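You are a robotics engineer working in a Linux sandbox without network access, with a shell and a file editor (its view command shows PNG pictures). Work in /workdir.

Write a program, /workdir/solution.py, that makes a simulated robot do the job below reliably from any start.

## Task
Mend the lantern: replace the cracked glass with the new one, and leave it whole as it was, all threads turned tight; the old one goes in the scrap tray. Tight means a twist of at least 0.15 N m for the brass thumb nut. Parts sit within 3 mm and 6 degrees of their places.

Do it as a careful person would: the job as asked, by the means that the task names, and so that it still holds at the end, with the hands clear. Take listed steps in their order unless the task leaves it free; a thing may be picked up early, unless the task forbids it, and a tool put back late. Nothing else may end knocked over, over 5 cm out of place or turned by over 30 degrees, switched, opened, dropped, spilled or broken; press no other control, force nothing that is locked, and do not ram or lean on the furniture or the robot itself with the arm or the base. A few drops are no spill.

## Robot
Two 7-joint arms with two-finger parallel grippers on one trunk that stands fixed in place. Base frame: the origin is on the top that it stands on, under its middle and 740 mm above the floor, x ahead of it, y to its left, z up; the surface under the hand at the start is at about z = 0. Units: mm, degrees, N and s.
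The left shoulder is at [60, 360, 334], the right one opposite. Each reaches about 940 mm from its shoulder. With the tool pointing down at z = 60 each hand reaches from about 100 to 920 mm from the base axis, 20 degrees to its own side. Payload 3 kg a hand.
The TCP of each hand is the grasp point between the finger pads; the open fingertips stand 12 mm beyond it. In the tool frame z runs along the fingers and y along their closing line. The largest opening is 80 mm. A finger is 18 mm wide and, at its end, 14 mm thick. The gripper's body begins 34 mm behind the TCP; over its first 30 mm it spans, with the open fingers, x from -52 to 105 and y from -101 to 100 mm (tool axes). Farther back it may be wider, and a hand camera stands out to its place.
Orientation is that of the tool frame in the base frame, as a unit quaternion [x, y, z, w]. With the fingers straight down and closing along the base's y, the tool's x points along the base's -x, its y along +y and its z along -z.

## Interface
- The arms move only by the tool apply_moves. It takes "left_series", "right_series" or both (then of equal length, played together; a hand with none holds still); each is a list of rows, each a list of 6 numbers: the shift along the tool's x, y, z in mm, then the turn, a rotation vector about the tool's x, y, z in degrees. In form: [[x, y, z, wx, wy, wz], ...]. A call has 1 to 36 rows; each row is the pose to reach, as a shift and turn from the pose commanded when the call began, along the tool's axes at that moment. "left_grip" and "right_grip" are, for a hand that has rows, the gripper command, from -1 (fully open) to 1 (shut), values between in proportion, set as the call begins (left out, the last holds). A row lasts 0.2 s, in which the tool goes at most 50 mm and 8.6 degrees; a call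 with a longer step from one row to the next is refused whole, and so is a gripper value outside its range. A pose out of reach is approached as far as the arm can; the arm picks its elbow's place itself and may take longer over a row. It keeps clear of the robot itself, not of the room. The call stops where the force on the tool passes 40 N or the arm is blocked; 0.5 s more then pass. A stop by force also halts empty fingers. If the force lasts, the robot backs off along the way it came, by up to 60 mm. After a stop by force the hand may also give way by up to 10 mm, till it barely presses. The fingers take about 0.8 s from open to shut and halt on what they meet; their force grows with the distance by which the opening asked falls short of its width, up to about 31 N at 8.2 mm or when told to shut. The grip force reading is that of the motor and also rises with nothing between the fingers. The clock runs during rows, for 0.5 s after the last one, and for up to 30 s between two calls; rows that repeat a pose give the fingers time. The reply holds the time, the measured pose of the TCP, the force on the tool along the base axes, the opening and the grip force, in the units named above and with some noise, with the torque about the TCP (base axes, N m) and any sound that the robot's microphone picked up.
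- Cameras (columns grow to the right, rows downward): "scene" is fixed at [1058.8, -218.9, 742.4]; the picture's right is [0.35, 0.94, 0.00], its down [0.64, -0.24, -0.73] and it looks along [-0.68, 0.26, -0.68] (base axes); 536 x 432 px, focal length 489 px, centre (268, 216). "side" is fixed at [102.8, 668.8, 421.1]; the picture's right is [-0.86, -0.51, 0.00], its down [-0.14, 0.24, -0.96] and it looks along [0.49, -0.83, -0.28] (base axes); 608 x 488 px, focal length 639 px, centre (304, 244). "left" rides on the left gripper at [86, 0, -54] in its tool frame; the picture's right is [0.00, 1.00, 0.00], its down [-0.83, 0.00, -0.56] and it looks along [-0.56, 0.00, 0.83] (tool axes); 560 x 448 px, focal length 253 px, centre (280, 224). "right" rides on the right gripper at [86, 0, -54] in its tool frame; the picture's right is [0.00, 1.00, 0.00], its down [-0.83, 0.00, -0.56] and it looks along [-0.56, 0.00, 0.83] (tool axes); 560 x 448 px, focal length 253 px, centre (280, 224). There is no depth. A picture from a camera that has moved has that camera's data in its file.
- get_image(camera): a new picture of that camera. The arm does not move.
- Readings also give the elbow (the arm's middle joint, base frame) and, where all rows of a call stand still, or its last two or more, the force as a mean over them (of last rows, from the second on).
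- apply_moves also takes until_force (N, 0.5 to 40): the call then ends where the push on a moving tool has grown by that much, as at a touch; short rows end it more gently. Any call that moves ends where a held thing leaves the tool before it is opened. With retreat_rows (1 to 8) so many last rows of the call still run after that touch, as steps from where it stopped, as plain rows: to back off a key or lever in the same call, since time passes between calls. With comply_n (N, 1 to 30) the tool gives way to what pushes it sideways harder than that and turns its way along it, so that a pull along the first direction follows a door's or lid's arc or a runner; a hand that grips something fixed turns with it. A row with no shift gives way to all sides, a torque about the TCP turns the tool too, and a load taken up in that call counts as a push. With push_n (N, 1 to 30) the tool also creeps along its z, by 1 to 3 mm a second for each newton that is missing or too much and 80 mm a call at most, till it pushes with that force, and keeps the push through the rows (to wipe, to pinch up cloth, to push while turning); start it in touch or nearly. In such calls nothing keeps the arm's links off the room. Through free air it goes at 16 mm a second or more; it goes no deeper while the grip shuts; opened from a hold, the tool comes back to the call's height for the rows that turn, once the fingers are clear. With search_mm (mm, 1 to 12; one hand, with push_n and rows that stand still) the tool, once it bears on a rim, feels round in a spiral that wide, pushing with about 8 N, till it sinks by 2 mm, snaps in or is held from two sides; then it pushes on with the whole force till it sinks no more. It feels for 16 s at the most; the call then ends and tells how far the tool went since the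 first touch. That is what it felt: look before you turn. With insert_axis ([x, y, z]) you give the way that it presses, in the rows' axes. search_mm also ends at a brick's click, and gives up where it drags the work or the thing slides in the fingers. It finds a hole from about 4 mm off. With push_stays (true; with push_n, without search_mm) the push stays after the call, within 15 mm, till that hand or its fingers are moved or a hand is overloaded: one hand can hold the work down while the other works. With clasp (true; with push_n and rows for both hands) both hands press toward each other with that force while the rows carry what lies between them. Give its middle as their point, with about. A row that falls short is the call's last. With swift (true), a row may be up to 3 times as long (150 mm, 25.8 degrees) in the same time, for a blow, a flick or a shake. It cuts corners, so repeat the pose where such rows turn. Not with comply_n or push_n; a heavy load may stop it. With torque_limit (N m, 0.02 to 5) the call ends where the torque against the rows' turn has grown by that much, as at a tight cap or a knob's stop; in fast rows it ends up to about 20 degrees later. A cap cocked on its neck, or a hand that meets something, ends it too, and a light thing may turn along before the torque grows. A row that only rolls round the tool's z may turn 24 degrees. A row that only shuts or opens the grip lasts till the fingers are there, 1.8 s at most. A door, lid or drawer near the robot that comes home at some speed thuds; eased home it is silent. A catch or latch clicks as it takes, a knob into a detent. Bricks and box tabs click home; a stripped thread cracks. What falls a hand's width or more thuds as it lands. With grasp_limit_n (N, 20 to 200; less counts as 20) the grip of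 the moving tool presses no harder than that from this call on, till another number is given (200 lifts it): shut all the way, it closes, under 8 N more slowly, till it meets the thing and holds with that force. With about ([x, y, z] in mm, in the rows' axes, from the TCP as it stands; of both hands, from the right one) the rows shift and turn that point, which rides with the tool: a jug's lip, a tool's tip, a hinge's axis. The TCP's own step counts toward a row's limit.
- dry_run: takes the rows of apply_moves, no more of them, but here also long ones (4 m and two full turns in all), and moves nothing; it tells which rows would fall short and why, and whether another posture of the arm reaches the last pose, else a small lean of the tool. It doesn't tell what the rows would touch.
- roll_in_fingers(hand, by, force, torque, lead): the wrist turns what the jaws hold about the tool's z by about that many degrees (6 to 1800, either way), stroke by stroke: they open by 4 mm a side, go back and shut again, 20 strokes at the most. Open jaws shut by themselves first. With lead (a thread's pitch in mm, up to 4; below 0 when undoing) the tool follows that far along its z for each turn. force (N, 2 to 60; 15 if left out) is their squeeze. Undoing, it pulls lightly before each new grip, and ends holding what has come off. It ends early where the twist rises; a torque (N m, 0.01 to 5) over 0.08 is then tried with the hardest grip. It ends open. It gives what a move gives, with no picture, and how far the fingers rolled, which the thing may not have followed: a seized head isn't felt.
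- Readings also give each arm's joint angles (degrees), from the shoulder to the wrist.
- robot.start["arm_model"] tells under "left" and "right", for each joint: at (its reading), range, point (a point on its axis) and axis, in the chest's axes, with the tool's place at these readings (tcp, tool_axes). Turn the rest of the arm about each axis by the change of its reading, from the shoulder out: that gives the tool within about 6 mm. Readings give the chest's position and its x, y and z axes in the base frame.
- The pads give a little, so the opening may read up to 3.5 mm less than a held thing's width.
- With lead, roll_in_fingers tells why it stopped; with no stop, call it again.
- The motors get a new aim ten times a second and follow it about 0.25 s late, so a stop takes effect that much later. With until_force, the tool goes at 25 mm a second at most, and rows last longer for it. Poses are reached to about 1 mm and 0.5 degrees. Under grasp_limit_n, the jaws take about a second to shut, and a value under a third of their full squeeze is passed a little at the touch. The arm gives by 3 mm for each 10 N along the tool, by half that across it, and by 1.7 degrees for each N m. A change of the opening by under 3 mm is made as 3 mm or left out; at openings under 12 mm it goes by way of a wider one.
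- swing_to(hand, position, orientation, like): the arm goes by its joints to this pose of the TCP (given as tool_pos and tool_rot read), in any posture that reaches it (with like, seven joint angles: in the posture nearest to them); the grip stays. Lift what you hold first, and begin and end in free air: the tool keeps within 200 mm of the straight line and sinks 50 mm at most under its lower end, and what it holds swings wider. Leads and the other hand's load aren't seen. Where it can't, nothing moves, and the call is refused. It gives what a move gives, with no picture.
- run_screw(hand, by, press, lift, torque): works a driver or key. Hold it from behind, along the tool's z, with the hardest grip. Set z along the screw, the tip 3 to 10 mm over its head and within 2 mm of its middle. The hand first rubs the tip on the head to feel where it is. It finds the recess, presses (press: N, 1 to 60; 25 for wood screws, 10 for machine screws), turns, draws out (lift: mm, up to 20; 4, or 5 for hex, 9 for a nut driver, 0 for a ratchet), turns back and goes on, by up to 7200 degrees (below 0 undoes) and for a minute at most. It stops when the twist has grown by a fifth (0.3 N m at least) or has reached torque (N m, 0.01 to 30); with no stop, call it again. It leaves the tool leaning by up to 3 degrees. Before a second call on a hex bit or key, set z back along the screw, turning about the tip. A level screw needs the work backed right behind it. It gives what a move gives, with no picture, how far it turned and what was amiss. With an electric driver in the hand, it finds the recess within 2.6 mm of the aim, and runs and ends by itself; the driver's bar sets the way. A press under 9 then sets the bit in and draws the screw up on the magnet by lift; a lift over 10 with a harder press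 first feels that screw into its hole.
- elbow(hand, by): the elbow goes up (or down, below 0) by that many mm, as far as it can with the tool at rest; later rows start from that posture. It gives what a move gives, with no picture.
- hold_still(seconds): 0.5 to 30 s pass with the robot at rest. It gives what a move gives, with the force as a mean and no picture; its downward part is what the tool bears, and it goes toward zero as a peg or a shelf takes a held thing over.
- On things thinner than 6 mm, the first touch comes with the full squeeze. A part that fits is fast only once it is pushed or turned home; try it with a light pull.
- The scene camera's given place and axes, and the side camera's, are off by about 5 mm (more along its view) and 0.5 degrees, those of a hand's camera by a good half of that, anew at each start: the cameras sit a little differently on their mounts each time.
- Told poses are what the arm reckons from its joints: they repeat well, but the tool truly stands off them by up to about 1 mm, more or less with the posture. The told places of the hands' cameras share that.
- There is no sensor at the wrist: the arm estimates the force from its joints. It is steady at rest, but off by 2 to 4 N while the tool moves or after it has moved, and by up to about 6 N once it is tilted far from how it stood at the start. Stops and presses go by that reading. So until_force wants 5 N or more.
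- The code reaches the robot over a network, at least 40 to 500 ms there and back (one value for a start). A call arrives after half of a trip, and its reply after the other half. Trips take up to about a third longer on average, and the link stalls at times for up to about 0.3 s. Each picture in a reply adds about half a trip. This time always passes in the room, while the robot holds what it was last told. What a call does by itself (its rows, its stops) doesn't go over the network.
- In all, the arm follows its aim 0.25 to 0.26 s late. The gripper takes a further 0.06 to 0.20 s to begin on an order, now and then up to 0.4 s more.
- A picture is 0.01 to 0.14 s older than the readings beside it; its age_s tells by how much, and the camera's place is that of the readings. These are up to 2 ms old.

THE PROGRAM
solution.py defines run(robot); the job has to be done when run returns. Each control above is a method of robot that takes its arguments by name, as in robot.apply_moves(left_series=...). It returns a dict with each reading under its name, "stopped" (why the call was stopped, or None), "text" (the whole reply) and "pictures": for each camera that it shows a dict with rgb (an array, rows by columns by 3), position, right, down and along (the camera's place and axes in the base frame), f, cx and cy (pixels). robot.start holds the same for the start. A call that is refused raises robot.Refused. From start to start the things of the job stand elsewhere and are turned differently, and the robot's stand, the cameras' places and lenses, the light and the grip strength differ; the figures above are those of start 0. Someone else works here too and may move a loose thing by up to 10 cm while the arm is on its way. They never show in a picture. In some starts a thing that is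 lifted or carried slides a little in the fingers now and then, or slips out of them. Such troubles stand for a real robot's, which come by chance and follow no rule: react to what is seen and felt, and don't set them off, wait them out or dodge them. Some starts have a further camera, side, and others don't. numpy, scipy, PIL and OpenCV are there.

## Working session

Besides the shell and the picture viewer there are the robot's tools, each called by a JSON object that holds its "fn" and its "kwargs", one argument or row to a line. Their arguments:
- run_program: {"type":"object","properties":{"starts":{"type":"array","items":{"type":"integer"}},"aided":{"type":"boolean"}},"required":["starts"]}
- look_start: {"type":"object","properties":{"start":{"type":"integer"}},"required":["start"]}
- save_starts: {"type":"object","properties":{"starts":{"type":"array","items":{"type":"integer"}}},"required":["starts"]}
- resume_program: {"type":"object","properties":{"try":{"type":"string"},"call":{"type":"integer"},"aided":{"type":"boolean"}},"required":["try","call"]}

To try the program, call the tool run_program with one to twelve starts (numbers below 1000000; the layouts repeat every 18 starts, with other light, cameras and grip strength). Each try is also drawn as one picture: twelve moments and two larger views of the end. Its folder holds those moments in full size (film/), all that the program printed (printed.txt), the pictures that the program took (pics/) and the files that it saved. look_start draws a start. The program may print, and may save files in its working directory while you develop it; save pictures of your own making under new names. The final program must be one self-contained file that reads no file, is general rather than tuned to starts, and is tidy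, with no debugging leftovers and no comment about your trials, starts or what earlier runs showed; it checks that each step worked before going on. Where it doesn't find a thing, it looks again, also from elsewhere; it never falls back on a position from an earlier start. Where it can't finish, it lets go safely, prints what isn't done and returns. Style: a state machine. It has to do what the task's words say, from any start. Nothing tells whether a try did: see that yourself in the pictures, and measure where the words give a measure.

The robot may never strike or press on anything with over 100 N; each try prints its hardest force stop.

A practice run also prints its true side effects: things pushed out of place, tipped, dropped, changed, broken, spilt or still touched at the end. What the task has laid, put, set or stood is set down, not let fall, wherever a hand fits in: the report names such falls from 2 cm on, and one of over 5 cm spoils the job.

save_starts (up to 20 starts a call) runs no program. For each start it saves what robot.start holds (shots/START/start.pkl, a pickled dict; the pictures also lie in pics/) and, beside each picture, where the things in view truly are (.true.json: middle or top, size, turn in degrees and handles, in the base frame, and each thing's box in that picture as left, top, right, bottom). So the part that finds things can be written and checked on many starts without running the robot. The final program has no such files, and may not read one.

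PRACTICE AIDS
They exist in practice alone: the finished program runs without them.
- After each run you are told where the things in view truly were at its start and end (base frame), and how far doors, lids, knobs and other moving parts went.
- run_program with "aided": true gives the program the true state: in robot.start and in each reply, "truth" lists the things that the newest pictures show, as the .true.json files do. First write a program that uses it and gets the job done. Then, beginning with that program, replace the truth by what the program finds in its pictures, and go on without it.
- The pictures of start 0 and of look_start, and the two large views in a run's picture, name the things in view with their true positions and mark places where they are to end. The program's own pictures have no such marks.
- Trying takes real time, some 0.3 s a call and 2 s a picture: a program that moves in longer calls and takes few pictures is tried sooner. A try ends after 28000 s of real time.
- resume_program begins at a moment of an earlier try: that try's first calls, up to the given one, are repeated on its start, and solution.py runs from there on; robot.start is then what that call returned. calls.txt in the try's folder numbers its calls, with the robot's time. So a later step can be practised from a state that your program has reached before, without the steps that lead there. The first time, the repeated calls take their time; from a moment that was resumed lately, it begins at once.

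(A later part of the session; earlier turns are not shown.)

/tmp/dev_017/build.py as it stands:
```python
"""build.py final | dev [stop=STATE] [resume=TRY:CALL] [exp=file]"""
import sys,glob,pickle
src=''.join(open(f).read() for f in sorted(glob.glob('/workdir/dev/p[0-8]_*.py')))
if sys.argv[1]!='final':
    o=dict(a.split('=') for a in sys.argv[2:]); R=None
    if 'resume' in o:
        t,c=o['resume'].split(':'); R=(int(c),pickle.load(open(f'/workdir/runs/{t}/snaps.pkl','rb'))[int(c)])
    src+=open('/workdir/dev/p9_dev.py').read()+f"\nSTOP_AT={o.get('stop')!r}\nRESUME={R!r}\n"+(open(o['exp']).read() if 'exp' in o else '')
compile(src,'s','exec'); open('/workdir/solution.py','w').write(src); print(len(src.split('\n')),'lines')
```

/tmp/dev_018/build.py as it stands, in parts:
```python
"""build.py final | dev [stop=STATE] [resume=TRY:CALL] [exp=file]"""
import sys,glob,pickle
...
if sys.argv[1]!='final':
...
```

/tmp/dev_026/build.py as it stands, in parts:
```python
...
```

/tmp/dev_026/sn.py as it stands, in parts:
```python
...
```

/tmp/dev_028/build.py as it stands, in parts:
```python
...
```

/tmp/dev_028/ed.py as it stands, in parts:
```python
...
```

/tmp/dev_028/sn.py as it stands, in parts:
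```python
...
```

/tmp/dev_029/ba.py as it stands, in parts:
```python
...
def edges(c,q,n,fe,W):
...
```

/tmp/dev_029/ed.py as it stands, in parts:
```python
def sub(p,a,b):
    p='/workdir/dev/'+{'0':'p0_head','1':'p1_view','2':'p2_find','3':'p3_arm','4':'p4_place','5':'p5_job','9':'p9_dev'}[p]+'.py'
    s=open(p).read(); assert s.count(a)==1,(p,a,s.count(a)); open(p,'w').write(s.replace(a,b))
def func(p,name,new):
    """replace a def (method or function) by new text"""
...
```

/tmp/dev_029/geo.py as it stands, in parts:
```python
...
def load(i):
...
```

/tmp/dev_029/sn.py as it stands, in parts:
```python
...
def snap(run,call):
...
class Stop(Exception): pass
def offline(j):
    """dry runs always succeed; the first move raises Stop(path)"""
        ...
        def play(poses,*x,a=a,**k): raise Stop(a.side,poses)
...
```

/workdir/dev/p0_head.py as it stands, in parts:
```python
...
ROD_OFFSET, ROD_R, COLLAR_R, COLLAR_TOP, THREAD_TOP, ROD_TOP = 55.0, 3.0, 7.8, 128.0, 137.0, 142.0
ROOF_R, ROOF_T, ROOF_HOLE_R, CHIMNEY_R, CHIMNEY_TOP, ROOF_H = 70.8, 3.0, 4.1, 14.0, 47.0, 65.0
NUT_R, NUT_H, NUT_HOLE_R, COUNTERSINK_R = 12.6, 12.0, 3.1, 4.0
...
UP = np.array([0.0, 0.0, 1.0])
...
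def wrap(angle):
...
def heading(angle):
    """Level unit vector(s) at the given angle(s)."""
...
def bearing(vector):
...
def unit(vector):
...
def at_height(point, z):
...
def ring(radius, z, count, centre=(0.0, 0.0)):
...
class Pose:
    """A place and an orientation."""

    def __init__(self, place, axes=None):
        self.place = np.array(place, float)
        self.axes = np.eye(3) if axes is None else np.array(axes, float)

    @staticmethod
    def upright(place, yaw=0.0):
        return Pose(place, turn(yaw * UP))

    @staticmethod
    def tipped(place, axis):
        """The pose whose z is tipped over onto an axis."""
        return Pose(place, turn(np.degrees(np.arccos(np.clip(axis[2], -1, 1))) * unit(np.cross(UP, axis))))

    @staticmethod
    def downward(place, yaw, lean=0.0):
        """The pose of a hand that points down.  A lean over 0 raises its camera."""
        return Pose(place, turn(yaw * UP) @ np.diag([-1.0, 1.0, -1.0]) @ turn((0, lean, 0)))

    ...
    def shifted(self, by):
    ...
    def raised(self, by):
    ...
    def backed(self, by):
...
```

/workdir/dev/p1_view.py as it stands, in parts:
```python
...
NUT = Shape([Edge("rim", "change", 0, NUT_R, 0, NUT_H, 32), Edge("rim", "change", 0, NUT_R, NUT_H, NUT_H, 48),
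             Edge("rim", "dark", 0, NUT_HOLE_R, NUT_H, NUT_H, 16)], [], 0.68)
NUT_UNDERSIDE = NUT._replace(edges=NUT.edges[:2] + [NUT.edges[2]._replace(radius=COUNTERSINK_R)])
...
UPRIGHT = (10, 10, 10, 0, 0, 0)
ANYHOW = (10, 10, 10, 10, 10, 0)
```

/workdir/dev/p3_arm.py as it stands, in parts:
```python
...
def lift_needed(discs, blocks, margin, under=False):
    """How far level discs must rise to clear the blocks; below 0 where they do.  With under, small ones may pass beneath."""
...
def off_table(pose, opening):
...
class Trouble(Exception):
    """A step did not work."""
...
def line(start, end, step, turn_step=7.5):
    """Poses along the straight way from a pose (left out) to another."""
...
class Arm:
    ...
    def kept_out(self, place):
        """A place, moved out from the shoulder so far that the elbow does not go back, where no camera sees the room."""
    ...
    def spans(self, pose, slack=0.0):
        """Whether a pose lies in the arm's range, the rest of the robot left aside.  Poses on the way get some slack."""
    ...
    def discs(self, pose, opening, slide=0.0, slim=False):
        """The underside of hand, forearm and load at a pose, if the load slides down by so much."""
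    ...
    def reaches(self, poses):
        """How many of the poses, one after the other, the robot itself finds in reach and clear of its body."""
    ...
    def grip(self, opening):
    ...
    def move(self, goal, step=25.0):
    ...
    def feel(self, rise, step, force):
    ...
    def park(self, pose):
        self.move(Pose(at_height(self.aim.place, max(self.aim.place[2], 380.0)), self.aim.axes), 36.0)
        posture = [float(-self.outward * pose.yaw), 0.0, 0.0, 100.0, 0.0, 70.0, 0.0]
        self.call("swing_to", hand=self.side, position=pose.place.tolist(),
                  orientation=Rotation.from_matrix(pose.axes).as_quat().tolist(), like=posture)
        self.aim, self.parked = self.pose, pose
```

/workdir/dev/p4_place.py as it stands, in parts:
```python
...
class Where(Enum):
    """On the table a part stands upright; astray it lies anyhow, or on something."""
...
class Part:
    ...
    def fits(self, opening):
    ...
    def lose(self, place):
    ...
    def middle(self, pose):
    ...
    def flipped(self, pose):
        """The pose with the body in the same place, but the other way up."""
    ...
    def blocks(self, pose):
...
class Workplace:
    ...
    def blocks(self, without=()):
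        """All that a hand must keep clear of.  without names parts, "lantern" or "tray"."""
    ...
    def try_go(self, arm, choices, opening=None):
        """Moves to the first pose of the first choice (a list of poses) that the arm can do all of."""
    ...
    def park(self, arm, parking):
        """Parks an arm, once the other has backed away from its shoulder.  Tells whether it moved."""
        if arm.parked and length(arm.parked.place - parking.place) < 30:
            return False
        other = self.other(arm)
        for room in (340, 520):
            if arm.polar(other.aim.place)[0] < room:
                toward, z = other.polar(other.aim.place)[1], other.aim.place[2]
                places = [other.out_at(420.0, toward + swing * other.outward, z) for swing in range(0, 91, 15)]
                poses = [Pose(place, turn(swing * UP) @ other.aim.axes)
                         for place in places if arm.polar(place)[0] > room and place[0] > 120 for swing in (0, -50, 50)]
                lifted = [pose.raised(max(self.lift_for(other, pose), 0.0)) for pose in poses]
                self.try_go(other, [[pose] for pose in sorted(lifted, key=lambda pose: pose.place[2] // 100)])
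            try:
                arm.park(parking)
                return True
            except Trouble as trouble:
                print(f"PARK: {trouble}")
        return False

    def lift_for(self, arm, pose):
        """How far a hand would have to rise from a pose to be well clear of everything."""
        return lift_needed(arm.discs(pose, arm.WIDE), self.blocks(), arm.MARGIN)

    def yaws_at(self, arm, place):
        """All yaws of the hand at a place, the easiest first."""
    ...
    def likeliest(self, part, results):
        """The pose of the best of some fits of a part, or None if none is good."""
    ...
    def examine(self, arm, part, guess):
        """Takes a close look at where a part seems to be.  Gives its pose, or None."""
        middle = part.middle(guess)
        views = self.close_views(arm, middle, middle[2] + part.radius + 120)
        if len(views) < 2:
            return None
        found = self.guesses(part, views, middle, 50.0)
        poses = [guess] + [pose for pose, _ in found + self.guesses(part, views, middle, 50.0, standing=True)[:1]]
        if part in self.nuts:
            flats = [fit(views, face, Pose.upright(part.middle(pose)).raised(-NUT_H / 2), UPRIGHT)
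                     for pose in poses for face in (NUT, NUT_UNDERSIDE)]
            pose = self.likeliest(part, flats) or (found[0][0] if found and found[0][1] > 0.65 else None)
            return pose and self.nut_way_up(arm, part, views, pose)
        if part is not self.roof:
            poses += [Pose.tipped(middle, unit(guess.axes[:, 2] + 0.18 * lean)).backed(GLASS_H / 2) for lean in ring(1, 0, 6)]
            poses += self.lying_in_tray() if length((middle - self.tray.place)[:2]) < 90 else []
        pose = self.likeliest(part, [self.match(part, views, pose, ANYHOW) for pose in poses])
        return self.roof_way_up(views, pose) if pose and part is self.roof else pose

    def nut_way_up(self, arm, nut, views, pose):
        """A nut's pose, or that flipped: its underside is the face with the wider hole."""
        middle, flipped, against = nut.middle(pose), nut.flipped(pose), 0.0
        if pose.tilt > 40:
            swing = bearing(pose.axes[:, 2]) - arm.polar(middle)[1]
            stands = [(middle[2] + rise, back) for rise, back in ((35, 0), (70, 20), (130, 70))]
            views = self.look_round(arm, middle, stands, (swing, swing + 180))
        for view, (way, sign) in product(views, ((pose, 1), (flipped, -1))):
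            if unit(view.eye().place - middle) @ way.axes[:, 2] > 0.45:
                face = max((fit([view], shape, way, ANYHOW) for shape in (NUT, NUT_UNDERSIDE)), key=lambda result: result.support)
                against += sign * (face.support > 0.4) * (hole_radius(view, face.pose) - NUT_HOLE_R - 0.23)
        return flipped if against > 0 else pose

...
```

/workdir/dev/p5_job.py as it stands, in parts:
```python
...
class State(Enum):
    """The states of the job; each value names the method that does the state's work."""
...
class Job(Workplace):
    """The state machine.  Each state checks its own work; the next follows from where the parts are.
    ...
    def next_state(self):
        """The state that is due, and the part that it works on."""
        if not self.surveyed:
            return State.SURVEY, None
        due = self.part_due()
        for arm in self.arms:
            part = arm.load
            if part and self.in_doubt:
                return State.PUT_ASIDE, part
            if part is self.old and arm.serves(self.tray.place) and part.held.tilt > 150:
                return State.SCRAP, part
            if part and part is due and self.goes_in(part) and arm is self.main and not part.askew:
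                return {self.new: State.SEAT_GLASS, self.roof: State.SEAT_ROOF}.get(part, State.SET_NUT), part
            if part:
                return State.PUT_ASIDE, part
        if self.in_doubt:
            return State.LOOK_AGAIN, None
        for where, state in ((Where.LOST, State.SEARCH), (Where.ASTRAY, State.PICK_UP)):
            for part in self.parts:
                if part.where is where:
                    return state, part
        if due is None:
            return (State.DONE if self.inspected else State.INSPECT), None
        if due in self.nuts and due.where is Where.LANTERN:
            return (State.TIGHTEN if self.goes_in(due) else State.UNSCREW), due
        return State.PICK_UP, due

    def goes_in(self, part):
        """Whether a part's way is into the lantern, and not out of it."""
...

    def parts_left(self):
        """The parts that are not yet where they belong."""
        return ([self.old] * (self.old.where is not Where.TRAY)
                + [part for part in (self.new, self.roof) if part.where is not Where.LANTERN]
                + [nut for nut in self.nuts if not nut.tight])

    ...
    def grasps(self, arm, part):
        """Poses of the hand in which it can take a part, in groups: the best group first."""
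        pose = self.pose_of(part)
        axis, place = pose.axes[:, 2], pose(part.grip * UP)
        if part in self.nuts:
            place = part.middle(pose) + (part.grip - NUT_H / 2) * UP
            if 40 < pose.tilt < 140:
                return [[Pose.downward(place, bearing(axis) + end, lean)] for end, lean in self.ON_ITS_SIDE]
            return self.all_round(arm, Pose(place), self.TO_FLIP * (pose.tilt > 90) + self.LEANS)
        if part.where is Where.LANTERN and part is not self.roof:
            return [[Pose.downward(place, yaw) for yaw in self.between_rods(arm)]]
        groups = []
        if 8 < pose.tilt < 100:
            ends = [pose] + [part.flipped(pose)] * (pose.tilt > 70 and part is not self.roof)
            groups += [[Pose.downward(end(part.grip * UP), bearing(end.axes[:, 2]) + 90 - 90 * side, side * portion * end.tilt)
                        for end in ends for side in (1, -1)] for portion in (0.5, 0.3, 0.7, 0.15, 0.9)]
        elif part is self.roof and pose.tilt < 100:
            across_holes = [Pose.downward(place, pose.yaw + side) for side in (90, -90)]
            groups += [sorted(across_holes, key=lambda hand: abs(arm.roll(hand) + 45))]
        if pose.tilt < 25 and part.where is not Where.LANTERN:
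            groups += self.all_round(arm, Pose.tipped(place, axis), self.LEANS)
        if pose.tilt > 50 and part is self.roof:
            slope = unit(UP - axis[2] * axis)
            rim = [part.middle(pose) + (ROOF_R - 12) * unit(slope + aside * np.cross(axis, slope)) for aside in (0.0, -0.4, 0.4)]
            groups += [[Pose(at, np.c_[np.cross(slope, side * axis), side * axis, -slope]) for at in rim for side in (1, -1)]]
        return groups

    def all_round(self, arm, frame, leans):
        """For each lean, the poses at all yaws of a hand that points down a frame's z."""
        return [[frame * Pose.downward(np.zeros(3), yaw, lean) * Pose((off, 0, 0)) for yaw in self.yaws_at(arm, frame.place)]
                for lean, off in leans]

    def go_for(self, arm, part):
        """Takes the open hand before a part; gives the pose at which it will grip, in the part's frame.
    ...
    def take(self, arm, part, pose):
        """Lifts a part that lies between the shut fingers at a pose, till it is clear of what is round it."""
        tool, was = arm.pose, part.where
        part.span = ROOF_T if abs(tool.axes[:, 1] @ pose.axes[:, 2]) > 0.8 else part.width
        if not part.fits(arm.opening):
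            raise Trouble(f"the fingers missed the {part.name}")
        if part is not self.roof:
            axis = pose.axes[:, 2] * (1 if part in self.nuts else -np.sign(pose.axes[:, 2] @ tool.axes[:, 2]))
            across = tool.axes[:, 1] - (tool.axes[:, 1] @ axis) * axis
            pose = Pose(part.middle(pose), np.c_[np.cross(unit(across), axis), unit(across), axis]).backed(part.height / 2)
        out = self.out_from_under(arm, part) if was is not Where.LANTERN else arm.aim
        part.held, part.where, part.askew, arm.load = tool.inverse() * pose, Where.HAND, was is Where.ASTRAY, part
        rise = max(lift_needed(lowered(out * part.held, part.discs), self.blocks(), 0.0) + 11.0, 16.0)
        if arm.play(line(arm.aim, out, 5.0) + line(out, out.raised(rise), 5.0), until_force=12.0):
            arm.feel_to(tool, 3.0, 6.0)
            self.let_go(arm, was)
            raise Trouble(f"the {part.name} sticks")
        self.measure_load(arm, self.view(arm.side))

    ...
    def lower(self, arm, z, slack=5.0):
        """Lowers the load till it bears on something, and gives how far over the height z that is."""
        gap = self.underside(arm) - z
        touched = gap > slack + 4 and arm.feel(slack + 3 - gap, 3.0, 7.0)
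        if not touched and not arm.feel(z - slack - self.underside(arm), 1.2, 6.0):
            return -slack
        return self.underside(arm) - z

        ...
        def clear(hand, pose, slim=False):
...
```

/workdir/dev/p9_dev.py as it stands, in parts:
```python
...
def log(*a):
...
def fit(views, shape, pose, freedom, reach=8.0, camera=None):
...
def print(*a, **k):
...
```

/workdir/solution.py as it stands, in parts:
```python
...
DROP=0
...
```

```bash
cd /workdir; cp -r dev /tmp/dev_031; cat > /tmp/e.py <<'E'
import sys; sys.path.insert(0,'/workdir/dev')
from ed import *
sub('4','''        if part in self.nuts:
            flats = [fit(views, face, Pose.upright(part.middle(pose)).raised(-NUT_H / 2), UPRIGHT)
                     for pose in poses for face in (NUT, NUT_UNDERSIDE)]
            pose = self.likeliest(part, flats) or (found[0][0] if found and found[0][1] > 0.65 else None)
            return pose and self.nut_way_up(arm, part, views, pose)
''','''        if part in self.nuts:
            pose = self.match_nut(part, views, poses, [UP], UPRIGHT)
            if found and not pose:
                pose = self.match_nut(part, views, poses[1:2], unit(ring(1, 1, 8)), ANYHOW)
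            if found and not pose and found[0][1] > 0.65:
                pose = poses[1]
            return pose and self.nut_way_up(arm, part, views, pose)
''')
sub('4','''    def nut_way_up(self''','''    def match_nut(self, nut, views, poses, axes, freedom):
        """The best fit of a nut with either face up, from the middles of some poses and from some axes; or None."""
        return self.likeliest(nut, [fit(views, face, Pose.tipped(nut.middle(pose), axis).backed(NUT_H / 2), freedom)
                                    for pose, axis, face in product(poses, axes, (NUT, NUT_UNDERSIDE))])

    def nut_way_up(self''')
sub('4','''        if pose.tilt > 40:
            swing = bearing''','''        if pose.tilt > 60:
            swing = bearing''')
sub('5','''        if part in self.nuts:
            place = part.middle(pose) + (part.grip - NUT_H / 2) * UP
            if 40 < pose.tilt < 140:
                return [[Pose.downward(place, bearing(axis) + end, lean)] for end, lean in self.ON_ITS_SIDE]
            return self.all_round(arm, Pose(place), self.TO_FLIP * (pose.tilt > 90) + self.LEANS)
        if part.where''','''        if part in self.nuts:
            return self.nut_grasps(arm, part, pose)
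        if part.where''')
sub('5','''    def all_round(self''','''    def nut_grasps(self, arm, nut, pose):
        """A flat nut can be taken from any side; a tilted one across its level diameter, or else by its faces or edges."""
        place, toward = nut.middle(pose) + (nut.grip - NUT_H / 2) * UP, bearing(pose.axes[:, 2])
        if not 20 < pose.tilt < 160:
            return self.all_round(arm, Pose(place), self.TO_FLIP * (pose.tilt > 90) + self.LEANS)
        swings = (0, 12, 90) if 65 < pose.tilt < 115 else range(0, 91, 15)
        return ([[Pose.downward(place, toward + end, lean)] for end, lean in self.ON_ITS_SIDE]
                + [[Pose.downward(place, toward + yaw, lean) for yaw in {swing, 180 - swing, 180 + swing, -swing % 360}]
                   for swing in swings for lean in (0, 20, -20, 36, -32)])

    def all_round(self''')
sub('5','''        part.span = ROOF_T if abs(tool.axes[:, 1] @ pose.axes[:, 2]) > 0.8 else part.width
        if not part.fits(arm.opening):
            raise Trouble(f"the fingers missed the {part.name}")
        if part is not self.roof:
''','''        facing = tool.axes[:, 1] @ pose.axes[:, 2]
        by_faces = abs(facing) > 0.8 if part is self.roof else abs(facing) > 0.2 and arm.opening < NUT_H + 4
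        part.span = part.body.height if by_faces else part.width
        if not part.fits(arm.opening):
            raise Trouble(f"the fingers missed the {part.name}")
        if part in self.nuts and by_faces:
            pose = Pose.tipped(part.middle(pose), np.sign(facing) * tool.axes[:, 1]).backed(NUT_H / 2)
        elif part is not self.roof:
''')
sub('5','''arm.feel(slack + 3 - gap, 3.0, 7.0)''','''arm.feel(slack + 3 - gap, 1.5 if arm.load.askew else 3.0, 7.0)''')
sub('3','''        self.move(Pose(at_height(self.aim.place, max(self.aim.place[2], 380.0)), self.aim.axes), 36.0)
''','')
sub('4','''            try:
                arm.park(parking)
                return True
''','''            try:
                self.rise_clear(arm)
                arm.park(parking)
                return True
''')
sub('4','''    def lift_for(self''','''    def rise_clear(self, arm):
        """Takes a hand up to where it can swing freely: straight, or else outward and turning."""
        top = at_height(arm.aim.place, max(arm.aim.place[2], 380.0))
        way = line(arm.aim, Pose(top, arm.aim.axes), 36.0)
        if arm.reaches(way) == len(way):
            arm.play(way + way[-1:])
        elif not self.try_go(arm, [[Pose.downward(arm.kept_out(top), yaw)] for yaw in self.yaws_at(arm, top)[::3]]):
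            raise Trouble(f"the {arm.side} arm cannot rise")

    def lift_for(self''')
E
python3 /tmp/e.py; python3 dev/lint.py; cat dev/x5.py
cat > /tmp/t.py <<'E'
import sys; sys.path.insert(0,"/workdir/dev")
from sn import *
for run,call,pose in (('031_start210',502,None),('031_start223',248,((282.7,354.7,144.7),52,152)),('031_start6',415,((499.4,-70.1,143.8),42,106)),('031_start6',444,((501.1,-69.2,144),42,75))):
    j=snap(run,call); j.setbacks=0; j.readings={'right_grip_width':80,'left_grip_width':80}
    for a in j.arms: a.readings=j.readings; a.raise_elbow=lambda:0
    offline(j); nut=[n for n in j.nuts if n.where is Where.ASTRAY][0]
    if pose: nut.pose=Pose.tipped(pose[0],np.sin(np.radians(pose[1]))*heading(pose[2])+np.cos(np.radians(pose[1]))*UP).backed(6)
    def go(arm,ch,op): print(run,arm.side,op,f'a{bearing(nut.pose.axes[:,2]):.0f}',[f"y{wrap(c[1].yaw-bearing(nut.pose.axes[:,2])):.0f} t{180-c[1].tilt:.0f} z{c[1].place[2]:.0f}" for c in ch]); raise Stop()
    j.go=go
    for arm in j.arms:
        try: j.go_for(arm,nut)
        except Stop: pass
E
python3 /tmp/t.py
```

```text
unused local ball in free_range
unused local gap in free_range
unused local slack in free_range
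unused local side in genexpr
unused local moved in misses
unused local mount in misses
unused local axes in rate
unused local opening in fingers
unused local slim in discs
unused local forearm in discs
unused local sideways in discs
unused local opening in route
unused local blocks in plan
unused local opening in plan
unused local distance in parkings
unused local pose in clouds
unused local corners in blocks
unused local arm in lambda
unused local toward in park
unused local z in park
unused local discs in clear_choices
unused local yaws in look_round
unused local place in refit_lantern
unused local part in apart_from_twin
unused local middles in apart_from_twin
unused local part in likeliest
unused local views in match_nut
unused local freedom in match_nut
unused local views in roof_way_up
unused local ends in grasps
unused local slope in grasps
unused local portion in grasps
unused local toward in nut_grasps
unused local arm in all_round
unused local frame in all_round
unused local lean in all_round
unused local off in all_round
unused local facing in put_aside
unused local part in seat_glass
unused local poses in seat_glass
unused local collar in seat_roof
unknown attrs ['support']
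unused attrs []
long lines [740]

def experiment(j):
    orig, way, st = Job.next_state, Workplace.nut_way_up, dict(n=0, lie=False)
    def ns(self):
        s, p = orig(self); nut = j.nuts[0]
        if s is State.UNSCREW and nut.where is Where.TABLE and st['n'] < 2:
            st['n'] += 1; st['lie'] = st['n'] == 1; log('PRINT LIE flat'); j.visits.clear()
            nut.pose, nut.where = nut.flipped(nut.pose), Where.ASTRAY
            return orig(self)
        return s, p
    def w(self, arm, nut, views, pose):
        p = way(self, arm, nut, views, pose)
        if st['lie'] and 40 < p.tilt < 140:
            st['lie'] = False; log('PRINT LIE side'); return nut.flipped(p)
        return p
    Job.next_state, Workplace.nut_way_up = ns, w
    j.run()
031_start210 right 34.5 a27 []
031_start210 left 34.5 a27 []
031_start223 right 44.0 a152 ['y45 t0 z154', 'y60 t0 z154', 'y105 t0 z154', 'y75 t0 z154', 'y90 t0 z154']
031_start223 left 34.5 a152 []
031_start6 right 44.0 a106 ['y-180 t20 z155', 'y0 t20 z155', 'y0 t32 z155', 'y15 t20 z153', 'y-15 t20 z158', 'y-165 t36 z153', 'y15 t32 z153', 'y30 t20 z153', 'y-150 t36 z153']
031_start6 left 44.0 a106 ['y-180 t20 z155', 'y-180 t36 z157', 'y165 t20 z158', 'y15 t20 z153', 'y30 t20 z153', 'y30 t32 z153', 'y45 t20 z153', 'y45 t32 z153', 'y-120 t20 z155']
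031_start6 right 44.0 a75 ['y-150 t20 z155', 'y30 t20 z155', 'y30 t32 z157', 'y45 t20 z153', 'y-135 t36 z153', 'y45 t32 z153', 'y60 t20 z153', 'y-120 t36 z153', 'y60 t32 z153']
031_start6 left 44.0 a75 ['y-165 t36 z158', 'y-150 t20 z155', 'y-150 t36 z157', 'y45 t20 z153', 'y60 t20 z153', 'y60 t32 z153', 'y-75 t20 z157', 'y75 t20 z153', 'y105 t20 z157']
```

```bash
cd /workdir; sed -i "s/^        if t.get_type()=='function' and s.is_local.*$//" dev/lint.py; cat > /tmp/t.py <<'E'
import sys; sys.path.insert(0,"/workdir/dev")
from sn import *
j=snap('031_start210',502); j.setbacks=0; j.readings={'right_grip_width':80,'left_grip_width':80}
for a in j.arms: a.readings=j.readings
nut=[n for n in j.nuts if n.where is Where.ASTRAY][0]; B=j.blocks([nut])
print(j.lantern.place,j.tray.place,j.tray.yaw,j.leaflet.place,j.leaflet.yaw,nut.middle(nut.pose),[(p.name,p.where.name) for p in j.parts])
place=nut.middle(nut.pose)+9*UP
for arm in j.arms:
 for yaw in (27,207,117,297,102,132):
  for lean in (0,20,36,45,-20,-32):
    p=Pose.downward(place,yaw,lean); d=arm.discs(p,34.5,slim=True)
    bad=[(i,int(np.argmax([lift_needed(x[None],[b],2.0,True) for x in d]))) for i,b in enumerate(B) if lift_needed(d,[b],2.0,True)>=0]
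    if yaw in(117,102,132,297) : print(arm.side,yaw,lean,arm.spans(p),off_table(p,34.5),bad[:6])
print([(i,tuple(b.pose.place[:2].round()),b.radius,round(b.back)) for i,b in enumerate(B)])
E
python3 /tmp/t.py | sed 's/np.float64//g'
```

```text
[384.7 -38.2   0. ] [607.  -72.5   0. ] -235.0 [ 217.  -177.5    0. ] -212.5 [ 438.2 -132.1   13.1] [('nut', 'TABLE'), ('nut', 'ASTRAY'), ('roof', 'LANTERN'), ('cracked glass', 'LANTERN'), ('new glass', 'TABLE')]
right 117 0 True True [(19, 30), (20, 30)]
right 117 20 True True [(15, 31), (16, 22), (19, 29), (20, 29), (21, 31), (22, 31)]
right 117 36 True True [(8, 6), (9, 6), (15, 38), (16, 22), (19, 37), (20, 37)]
right 117 45 True True [(8, 6), (9, 6), (10, 22), (12, 32), (13, 44), (14, 44)]
right 117 -20 True True [(3, 45), (4, 45)]
right 117 -32 True False [(3, 45), (4, 21)]
right 297 0 True True [(12, 25), (15, 27), (16, 24), (19, 38), (20, 38), (28, 25)]
right 297 20 True True [(3, 45), (4, 45), (15, 26), (16, 25), (19, 27), (20, 27)]
right 297 36 True True [(3, 45), (4, 6), (15, 25), (16, 25), (19, 26), (20, 26)]
right 297 45 True True [(3, 45), (4, 6), (15, 26), (19, 26), (20, 26)]
right 297 -20 True True [(11, 25), (12, 25), (15, 41), (16, 24), (19, 37), (20, 37)]
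right 297 -32 True False [(8, 21), (9, 21), (10, 25), (11, 25), (12, 25), (15, 41)]
right 102 0 True True [(19, 32), (20, 32)]
right 102 20 True True [(15, 31), (16, 22), (19, 31), (20, 31), (21, 33), (22, 33)]
right 102 36 True True [(9, 6), (12, 32), (15, 39), (16, 22), (19, 39), (20, 39)]
right 102 45 True True [(9, 6), (10, 22), (12, 32), (13, 45), (14, 45), (15, 44)]
right 102 -20 True True [(3, 45), (4, 45)]
right 102 -32 True False [(3, 45), (4, 46)]
right 132 0 True True [(15, 30), (16, 30), (19, 30), (20, 30)]
right 132 20 True True [(15, 31), (16, 22), (19, 29), (20, 29), (21, 31), (22, 31)]
right 132 36 True True [(12, 30), (15, 38), (16, 22), (19, 37), (20, 37), (21, 39)]
right 132 45 True True [(3, 13), (4, 13), (10, 22), (12, 30), (13, 44), (14, 44)]
right 132 -20 True True [(3, 21)]
right 132 -32 True False [(3, 21), (9, 14)]
left 117 0 True True [(19, 30), (20, 30), (24, 45), (25, 45)]
left 117 20 True True [(13, 45), (14, 45), (15, 31), (16, 22), (19, 29), (20, 29)]
left 117 36 True True [(8, 6), (9, 6), (13, 45), (14, 45), (15, 38), (16, 22)]
left 117 45 False True [(8, 6), (9, 6), (10, 22), (12, 32), (13, 45), (14, 45)]
left 117 -20 True True [(3, 21), (4, 21)]
left 117 -32 True False [(3, 42), (4, 21)]
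left 297 0 True True [(12, 25), (15, 27), (16, 24), (19, 38), (20, 38), (24, 45)]
left 297 20 True True [(3, 6), (4, 6), (15, 26), (16, 25), (19, 27), (20, 27)]
left 297 36 True True [(3, 28), (4, 6), (15, 25), (16, 25), (19, 26), (20, 26)]
left 297 45 False True [(3, 28), (4, 6), (15, 26), (19, 26), (20, 26)]
left 297 -20 True True [(11, 25), (12, 25), (13, 45), (14, 45), (15, 41), (16, 24)]
left 297 -32 True False [(8, 21), (9, 21), (10, 25), (11, 25), (12, 25), (13, 45)]
left 102 0 True True [(19, 32), (20, 32), (24, 45), (25, 45)]
left 102 20 False True [(13, 45), (14, 45), (15, 31), (16, 22), (19, 31), (20, 31)]
left 102 36 False True [(9, 6), (12, 32), (13, 45), (14, 45), (15, 39), (16, 22)]
left 102 45 False True [(9, 6), (10, 22), (12, 32), (13, 45), (15, 44), (16, 22)]
left 102 -20 False True [(3, 26)]
left 102 -32 False False [(3, 26), (4, 42)]
left 132 0 True True [(15, 30), (16, 30), (19, 30), (20, 30), (24, 45), (25, 45)]
left 132 20 True True [(13, 45), (14, 45), (15, 31), (16, 22), (19, 29), (20, 29)]
left 132 36 True True [(12, 30), (13, 45), (14, 45), (15, 38), (16, 22), (19, 45)]
left 132 45 True True [(3, 13), (4, 13), (10, 22), (12, 30), (13, 45), (14, 45)]
left 132 -20 True True [(3, 21)]
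left 132 -32 True False [(3, 21), (9, 14)]
[(0, ((0.0), (0.0)), 60.0, 135), (1, ((60.0), (-360.0)), 85.0, 100), (2, ((60.0), (360.0)), 85.0, 100), (3, ((217.0), (-178.0)), 12.0, 265), (4, ((217.0), (-178.0)), 12.0, 265), (5, ((168.0), (-254.0)), 8.0, 132), (6, ((650.0), (-134.0)), 5.0, 35), (7, ((660.0), (-35.0)), 5.0, 35), (8, ((564.0), (-11.0)), 5.0, 35), (9, ((554.0), (-110.0)), 5.0, 35), (10, ((385.0), (-38.0)), 70.8, 18), (11, ((385.0), (-38.0)), 33.0, 26), (12, ((385.0), (-38.0)), 18.0, 76), (13, ((344.0), (-2.0)), 7.8, 128), (14, ((344.0), (-2.0)), 3.0, 142), (15, ((426.0), (-75.0)), 7.8, 128), (16, ((426.0), (-75.0)), 3.0, 142), (17, ((554.0), (83.0)), (12.6), 0), (18, ((554.0), (83.0)), (12.6), 12), (19, ((385.0), (-38.0)), (70.8), 128), (20, ((385.0), (-38.0)), (70.8), 131), (21, ((385.0), (-38.0)), (35.0), 135), (22, ((385.0), (-38.0)), (28.0), 139), (23, ((385.0), (-38.0)), (21.0), 144), (24, ((385.0), (-38.0)), (14.0), 175), (25, ((385.0), (-38.0)), (10.0), 193), (26, ((385.0), (-38.0)), (28.0), 18), (27, ((385.0), (-38.0)), (28.0), 45), (28, ((385.0), (-38.0)), (28.0), 73), (29, ((385.0), (-38.0)), (28.0), 100), (30, ((385.0), (-38.0)), (28.0), 128), (31, ((396.0), (154.0)), (28.0), 0), (32, ((396.0), (154.0)), (28.0), 28), (33, ((396.0), (154.0)), (28.0), 55), (34, ((396.0), (154.0)), (28.0), 82), (35, ((396.0), (154.0)), (28.0), 110)]
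```

```bash
cd /workdir; cat > /tmp/e.py <<'E'
import sys; sys.path.insert(0,'/workdir/dev')
from ed import *
func('5','nut_grasps','''
    def nut_grasps(self, arm, nut, pose):
        """A flat nut can be taken from any side; a tilted one across its level diameter, or else by its faces or edges."""
        frame = Pose(nut.middle(pose) + (nut.grip - NUT_H / 2) * UP)
        if not 20 < pose.tilt < 160:
            return self.leaning(frame, self.yaws_at(arm, frame.place), self.TO_FLIP * (pose.tilt > 90) + self.LEANS)
        toward = bearing(pose.axes[:, 2])
        groups = [[Pose.downward(frame.place, toward + end, lean)] for end, lean in self.ON_ITS_SIDE]
        for swing in (0, 12, 90) if 65 < pose.tilt < 115 else range(0, 91, 15):
            groups += self.leaning(frame, toward + np.unique(np.array([swing, 180 - swing, 180 + swing, -swing]) % 360), self.LEANS)
        return groups
''')
func('5','all_round','''
    @staticmethod
    def leaning(frame, yaws, leans):
        """For each lean, the poses at some yaws of a hand that points down a frame's z."""
        return [[frame * Pose.downward(np.zeros(3), yaw, lean) * Pose((off, 0, 0)) for yaw in yaws] for lean, off in leans]
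'''.replace('    @staticmethod\n','@@'))
sub('5','@@    def leaning','    @staticmethod\n    def leaning')
sub('5','self.all_round(arm, Pose.tipped(place, axis), self.LEANS)','self.leaning(Pose.tipped(place, axis), self.yaws_at(arm, place), self.LEANS)')
sub('5','''                if part.where is where:
                    return state, part''','''                if part.where is where and not self.can_wait(part):
                    return state, part''')
sub('5','''    def parts_left(self''','''    def can_wait(self, part):
        """Whether a nut lies where the hand does not get at it, and there will be more room once the roof is off."""
        return (part in self.nuts and part.where is Where.ASTRAY and part.pose.place[2] < COLLAR_TOP / 2
                and self.troubles[State.PICK_UP, part] >= 2 and self.roof.where is Where.LANTERN and not self.goes_in(self.roof))

    def parts_left(self''')
E
python3 /tmp/e.py; python3 dev/lint.py
cat > /tmp/t.py <<'E'
import sys; sys.path.insert(0,"/workdir/dev")
from sn import *
import time
for run,call,pose in (('031_start210',502,None),('031_start210',502,'off'),('031_start223',248,((282.7,354.7,144.7),52,152)),('031_start6',444,((501.1,-69.2,144),42,75))):
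    j=snap(run,call); j.setbacks=0; j.readings={'right_grip_width':80,'left_grip_width':80}
    for a in j.arms: a.readings=j.readings; a.raise_elbow=lambda:0
    offline(j); nut=[n for n in j.nuts if n.where is Where.ASTRAY][0]
    if pose=='off': j.roof.where=Where.LOST
    elif pose: nut.pose=Pose.tipped(pose[0],np.sin(np.radians(pose[1]))*heading(pose[2])+np.cos(np.radians(pose[1]))*UP).backed(6)
    def go(arm,ch,op): print(run,arm.side,op,f'{time.time()-t:.1f}s a{bearing(nut.pose.axes[:,2]):.0f}',[f"y{wrap(c[1].yaw-bearing(nut.pose.axes[:,2])):.0f} t{180-c[1].tilt:.0f} z{c[1].place[2]:.0f}" for c in ch]); raise Stop()
    j.go=go
    for arm in j.arms:
        t=time.time()
        try: j.go_for(arm,nut)
        except Stop: pass
E
python3 /tmp/t.py
```

```text
unknown attrs ['support']
unused attrs []
long lines [740, 1668]
031_start210 right 34.5 0.5s a27 ['y90 t12 z22']
031_start210 left 34.5 0.4s a27 ['y90 t12 z22']
031_start210 right 34.5 0.3s a27 ['y90 t0 z22']
031_start210 left 34.5 0.3s a27 ['y90 t12 z22', 'y90 t0 z22']
031_start223 right 44.0 0.5s a152 ['y30 t12 z155', 'y-150 t12 z155', 'y45 t0 z154', 'y45 t0 z154', 'y60 t0 z154', 'y60 t0 z154', 'y75 t0 z154', 'y105 t0 z154', 'y75 t0 z154', 'y105 t0 z154']
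031_start223 left 34.5 0.7s a152 []
031_start6 right 44.0 0.3s a75 ['y15 t12 z155', 'y15 t22 z156', 'y30 t12 z155', 'y30 t22 z155', 'y-150 t20 z155', 'y30 t32 z157', 'y30 t12 z152', 'y30 t22 z152', 'y45 t12 z153']
031_start6 left 44.0 0.3s a75 ['y-165 t35 z158', 'y-165 t12 z155', 'y-165 t24 z156', 'y-150 t20 z155', 'y-150 t35 z157', 'y-150 t24 z152', 'y45 t12 z153', 'y45 t22 z153', 'y45 t12 z152']
```

```bash
cd /workdir; cat > dev/x7.py <<'E'

def experiment(j):
    """cocks nuts on their rods; or stands one on its side and takes it by its faces"""
    rng = j.robot.rng; mode = rng.random() < 0.7; log('PRINT MODE', 'cock' if mode else 'faces')
    take, orig, ng, st = Job.take, Job.next_state, Job.nut_grasps, dict(n=0, lie=0, faces=0)
    def t(self, arm, part, pose):
        was = part.where
        take(self, arm, part, pose)
        if mode and part in self.nuts and was is Where.LANTERN and st['n'] < 3:
            st['n'] += 1
            arm.move(arm.aim.shifted(rng.uniform(2.5, 4.5) * heading(rng.uniform(0, 360)) - 6 * UP)); arm.load = None; arm.grip(36.0); arm.play([arm.aim] * 3); part.lose(arm.pose.place)
            log('PRINT INJECTED DROP on rod'); raise Trouble('the nut left the fingers')
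    def ns(self):
        s, p = orig(self); nut = j.nuts[0]
        if not mode and s is State.UNSCREW and nut.where is Where.TABLE and st['lie'] < 1:
            st['lie'] += 1; log('PRINT LIE flat'); j.visits.clear()
            nut.pose, nut.where = nut.flipped(nut.pose), Where.ASTRAY
            return orig(self)
        if (s is State.PICK_UP and p is j.roof) or (not mode and s is State.UNSCREW and st['lie']): return State.DONE, None
        return s, p
    def g(self, arm, nut, pose):
        G = ng(self, arm, nut, pose)
        if not mode and 65 < pose.tilt < 115 and st['faces'] < 2:
            st['faces'] += 1; G = G[-12:]; G = G[int(rng.integers(0, 5)):]; log('PRINT FACES')
        return G
    Job.take, Job.next_state, Job.nut_grasps = t, ns, g
    j.run()
E
python3 dev/build.py dev exp=dev/x7.py
```

```text
2277 lines
```

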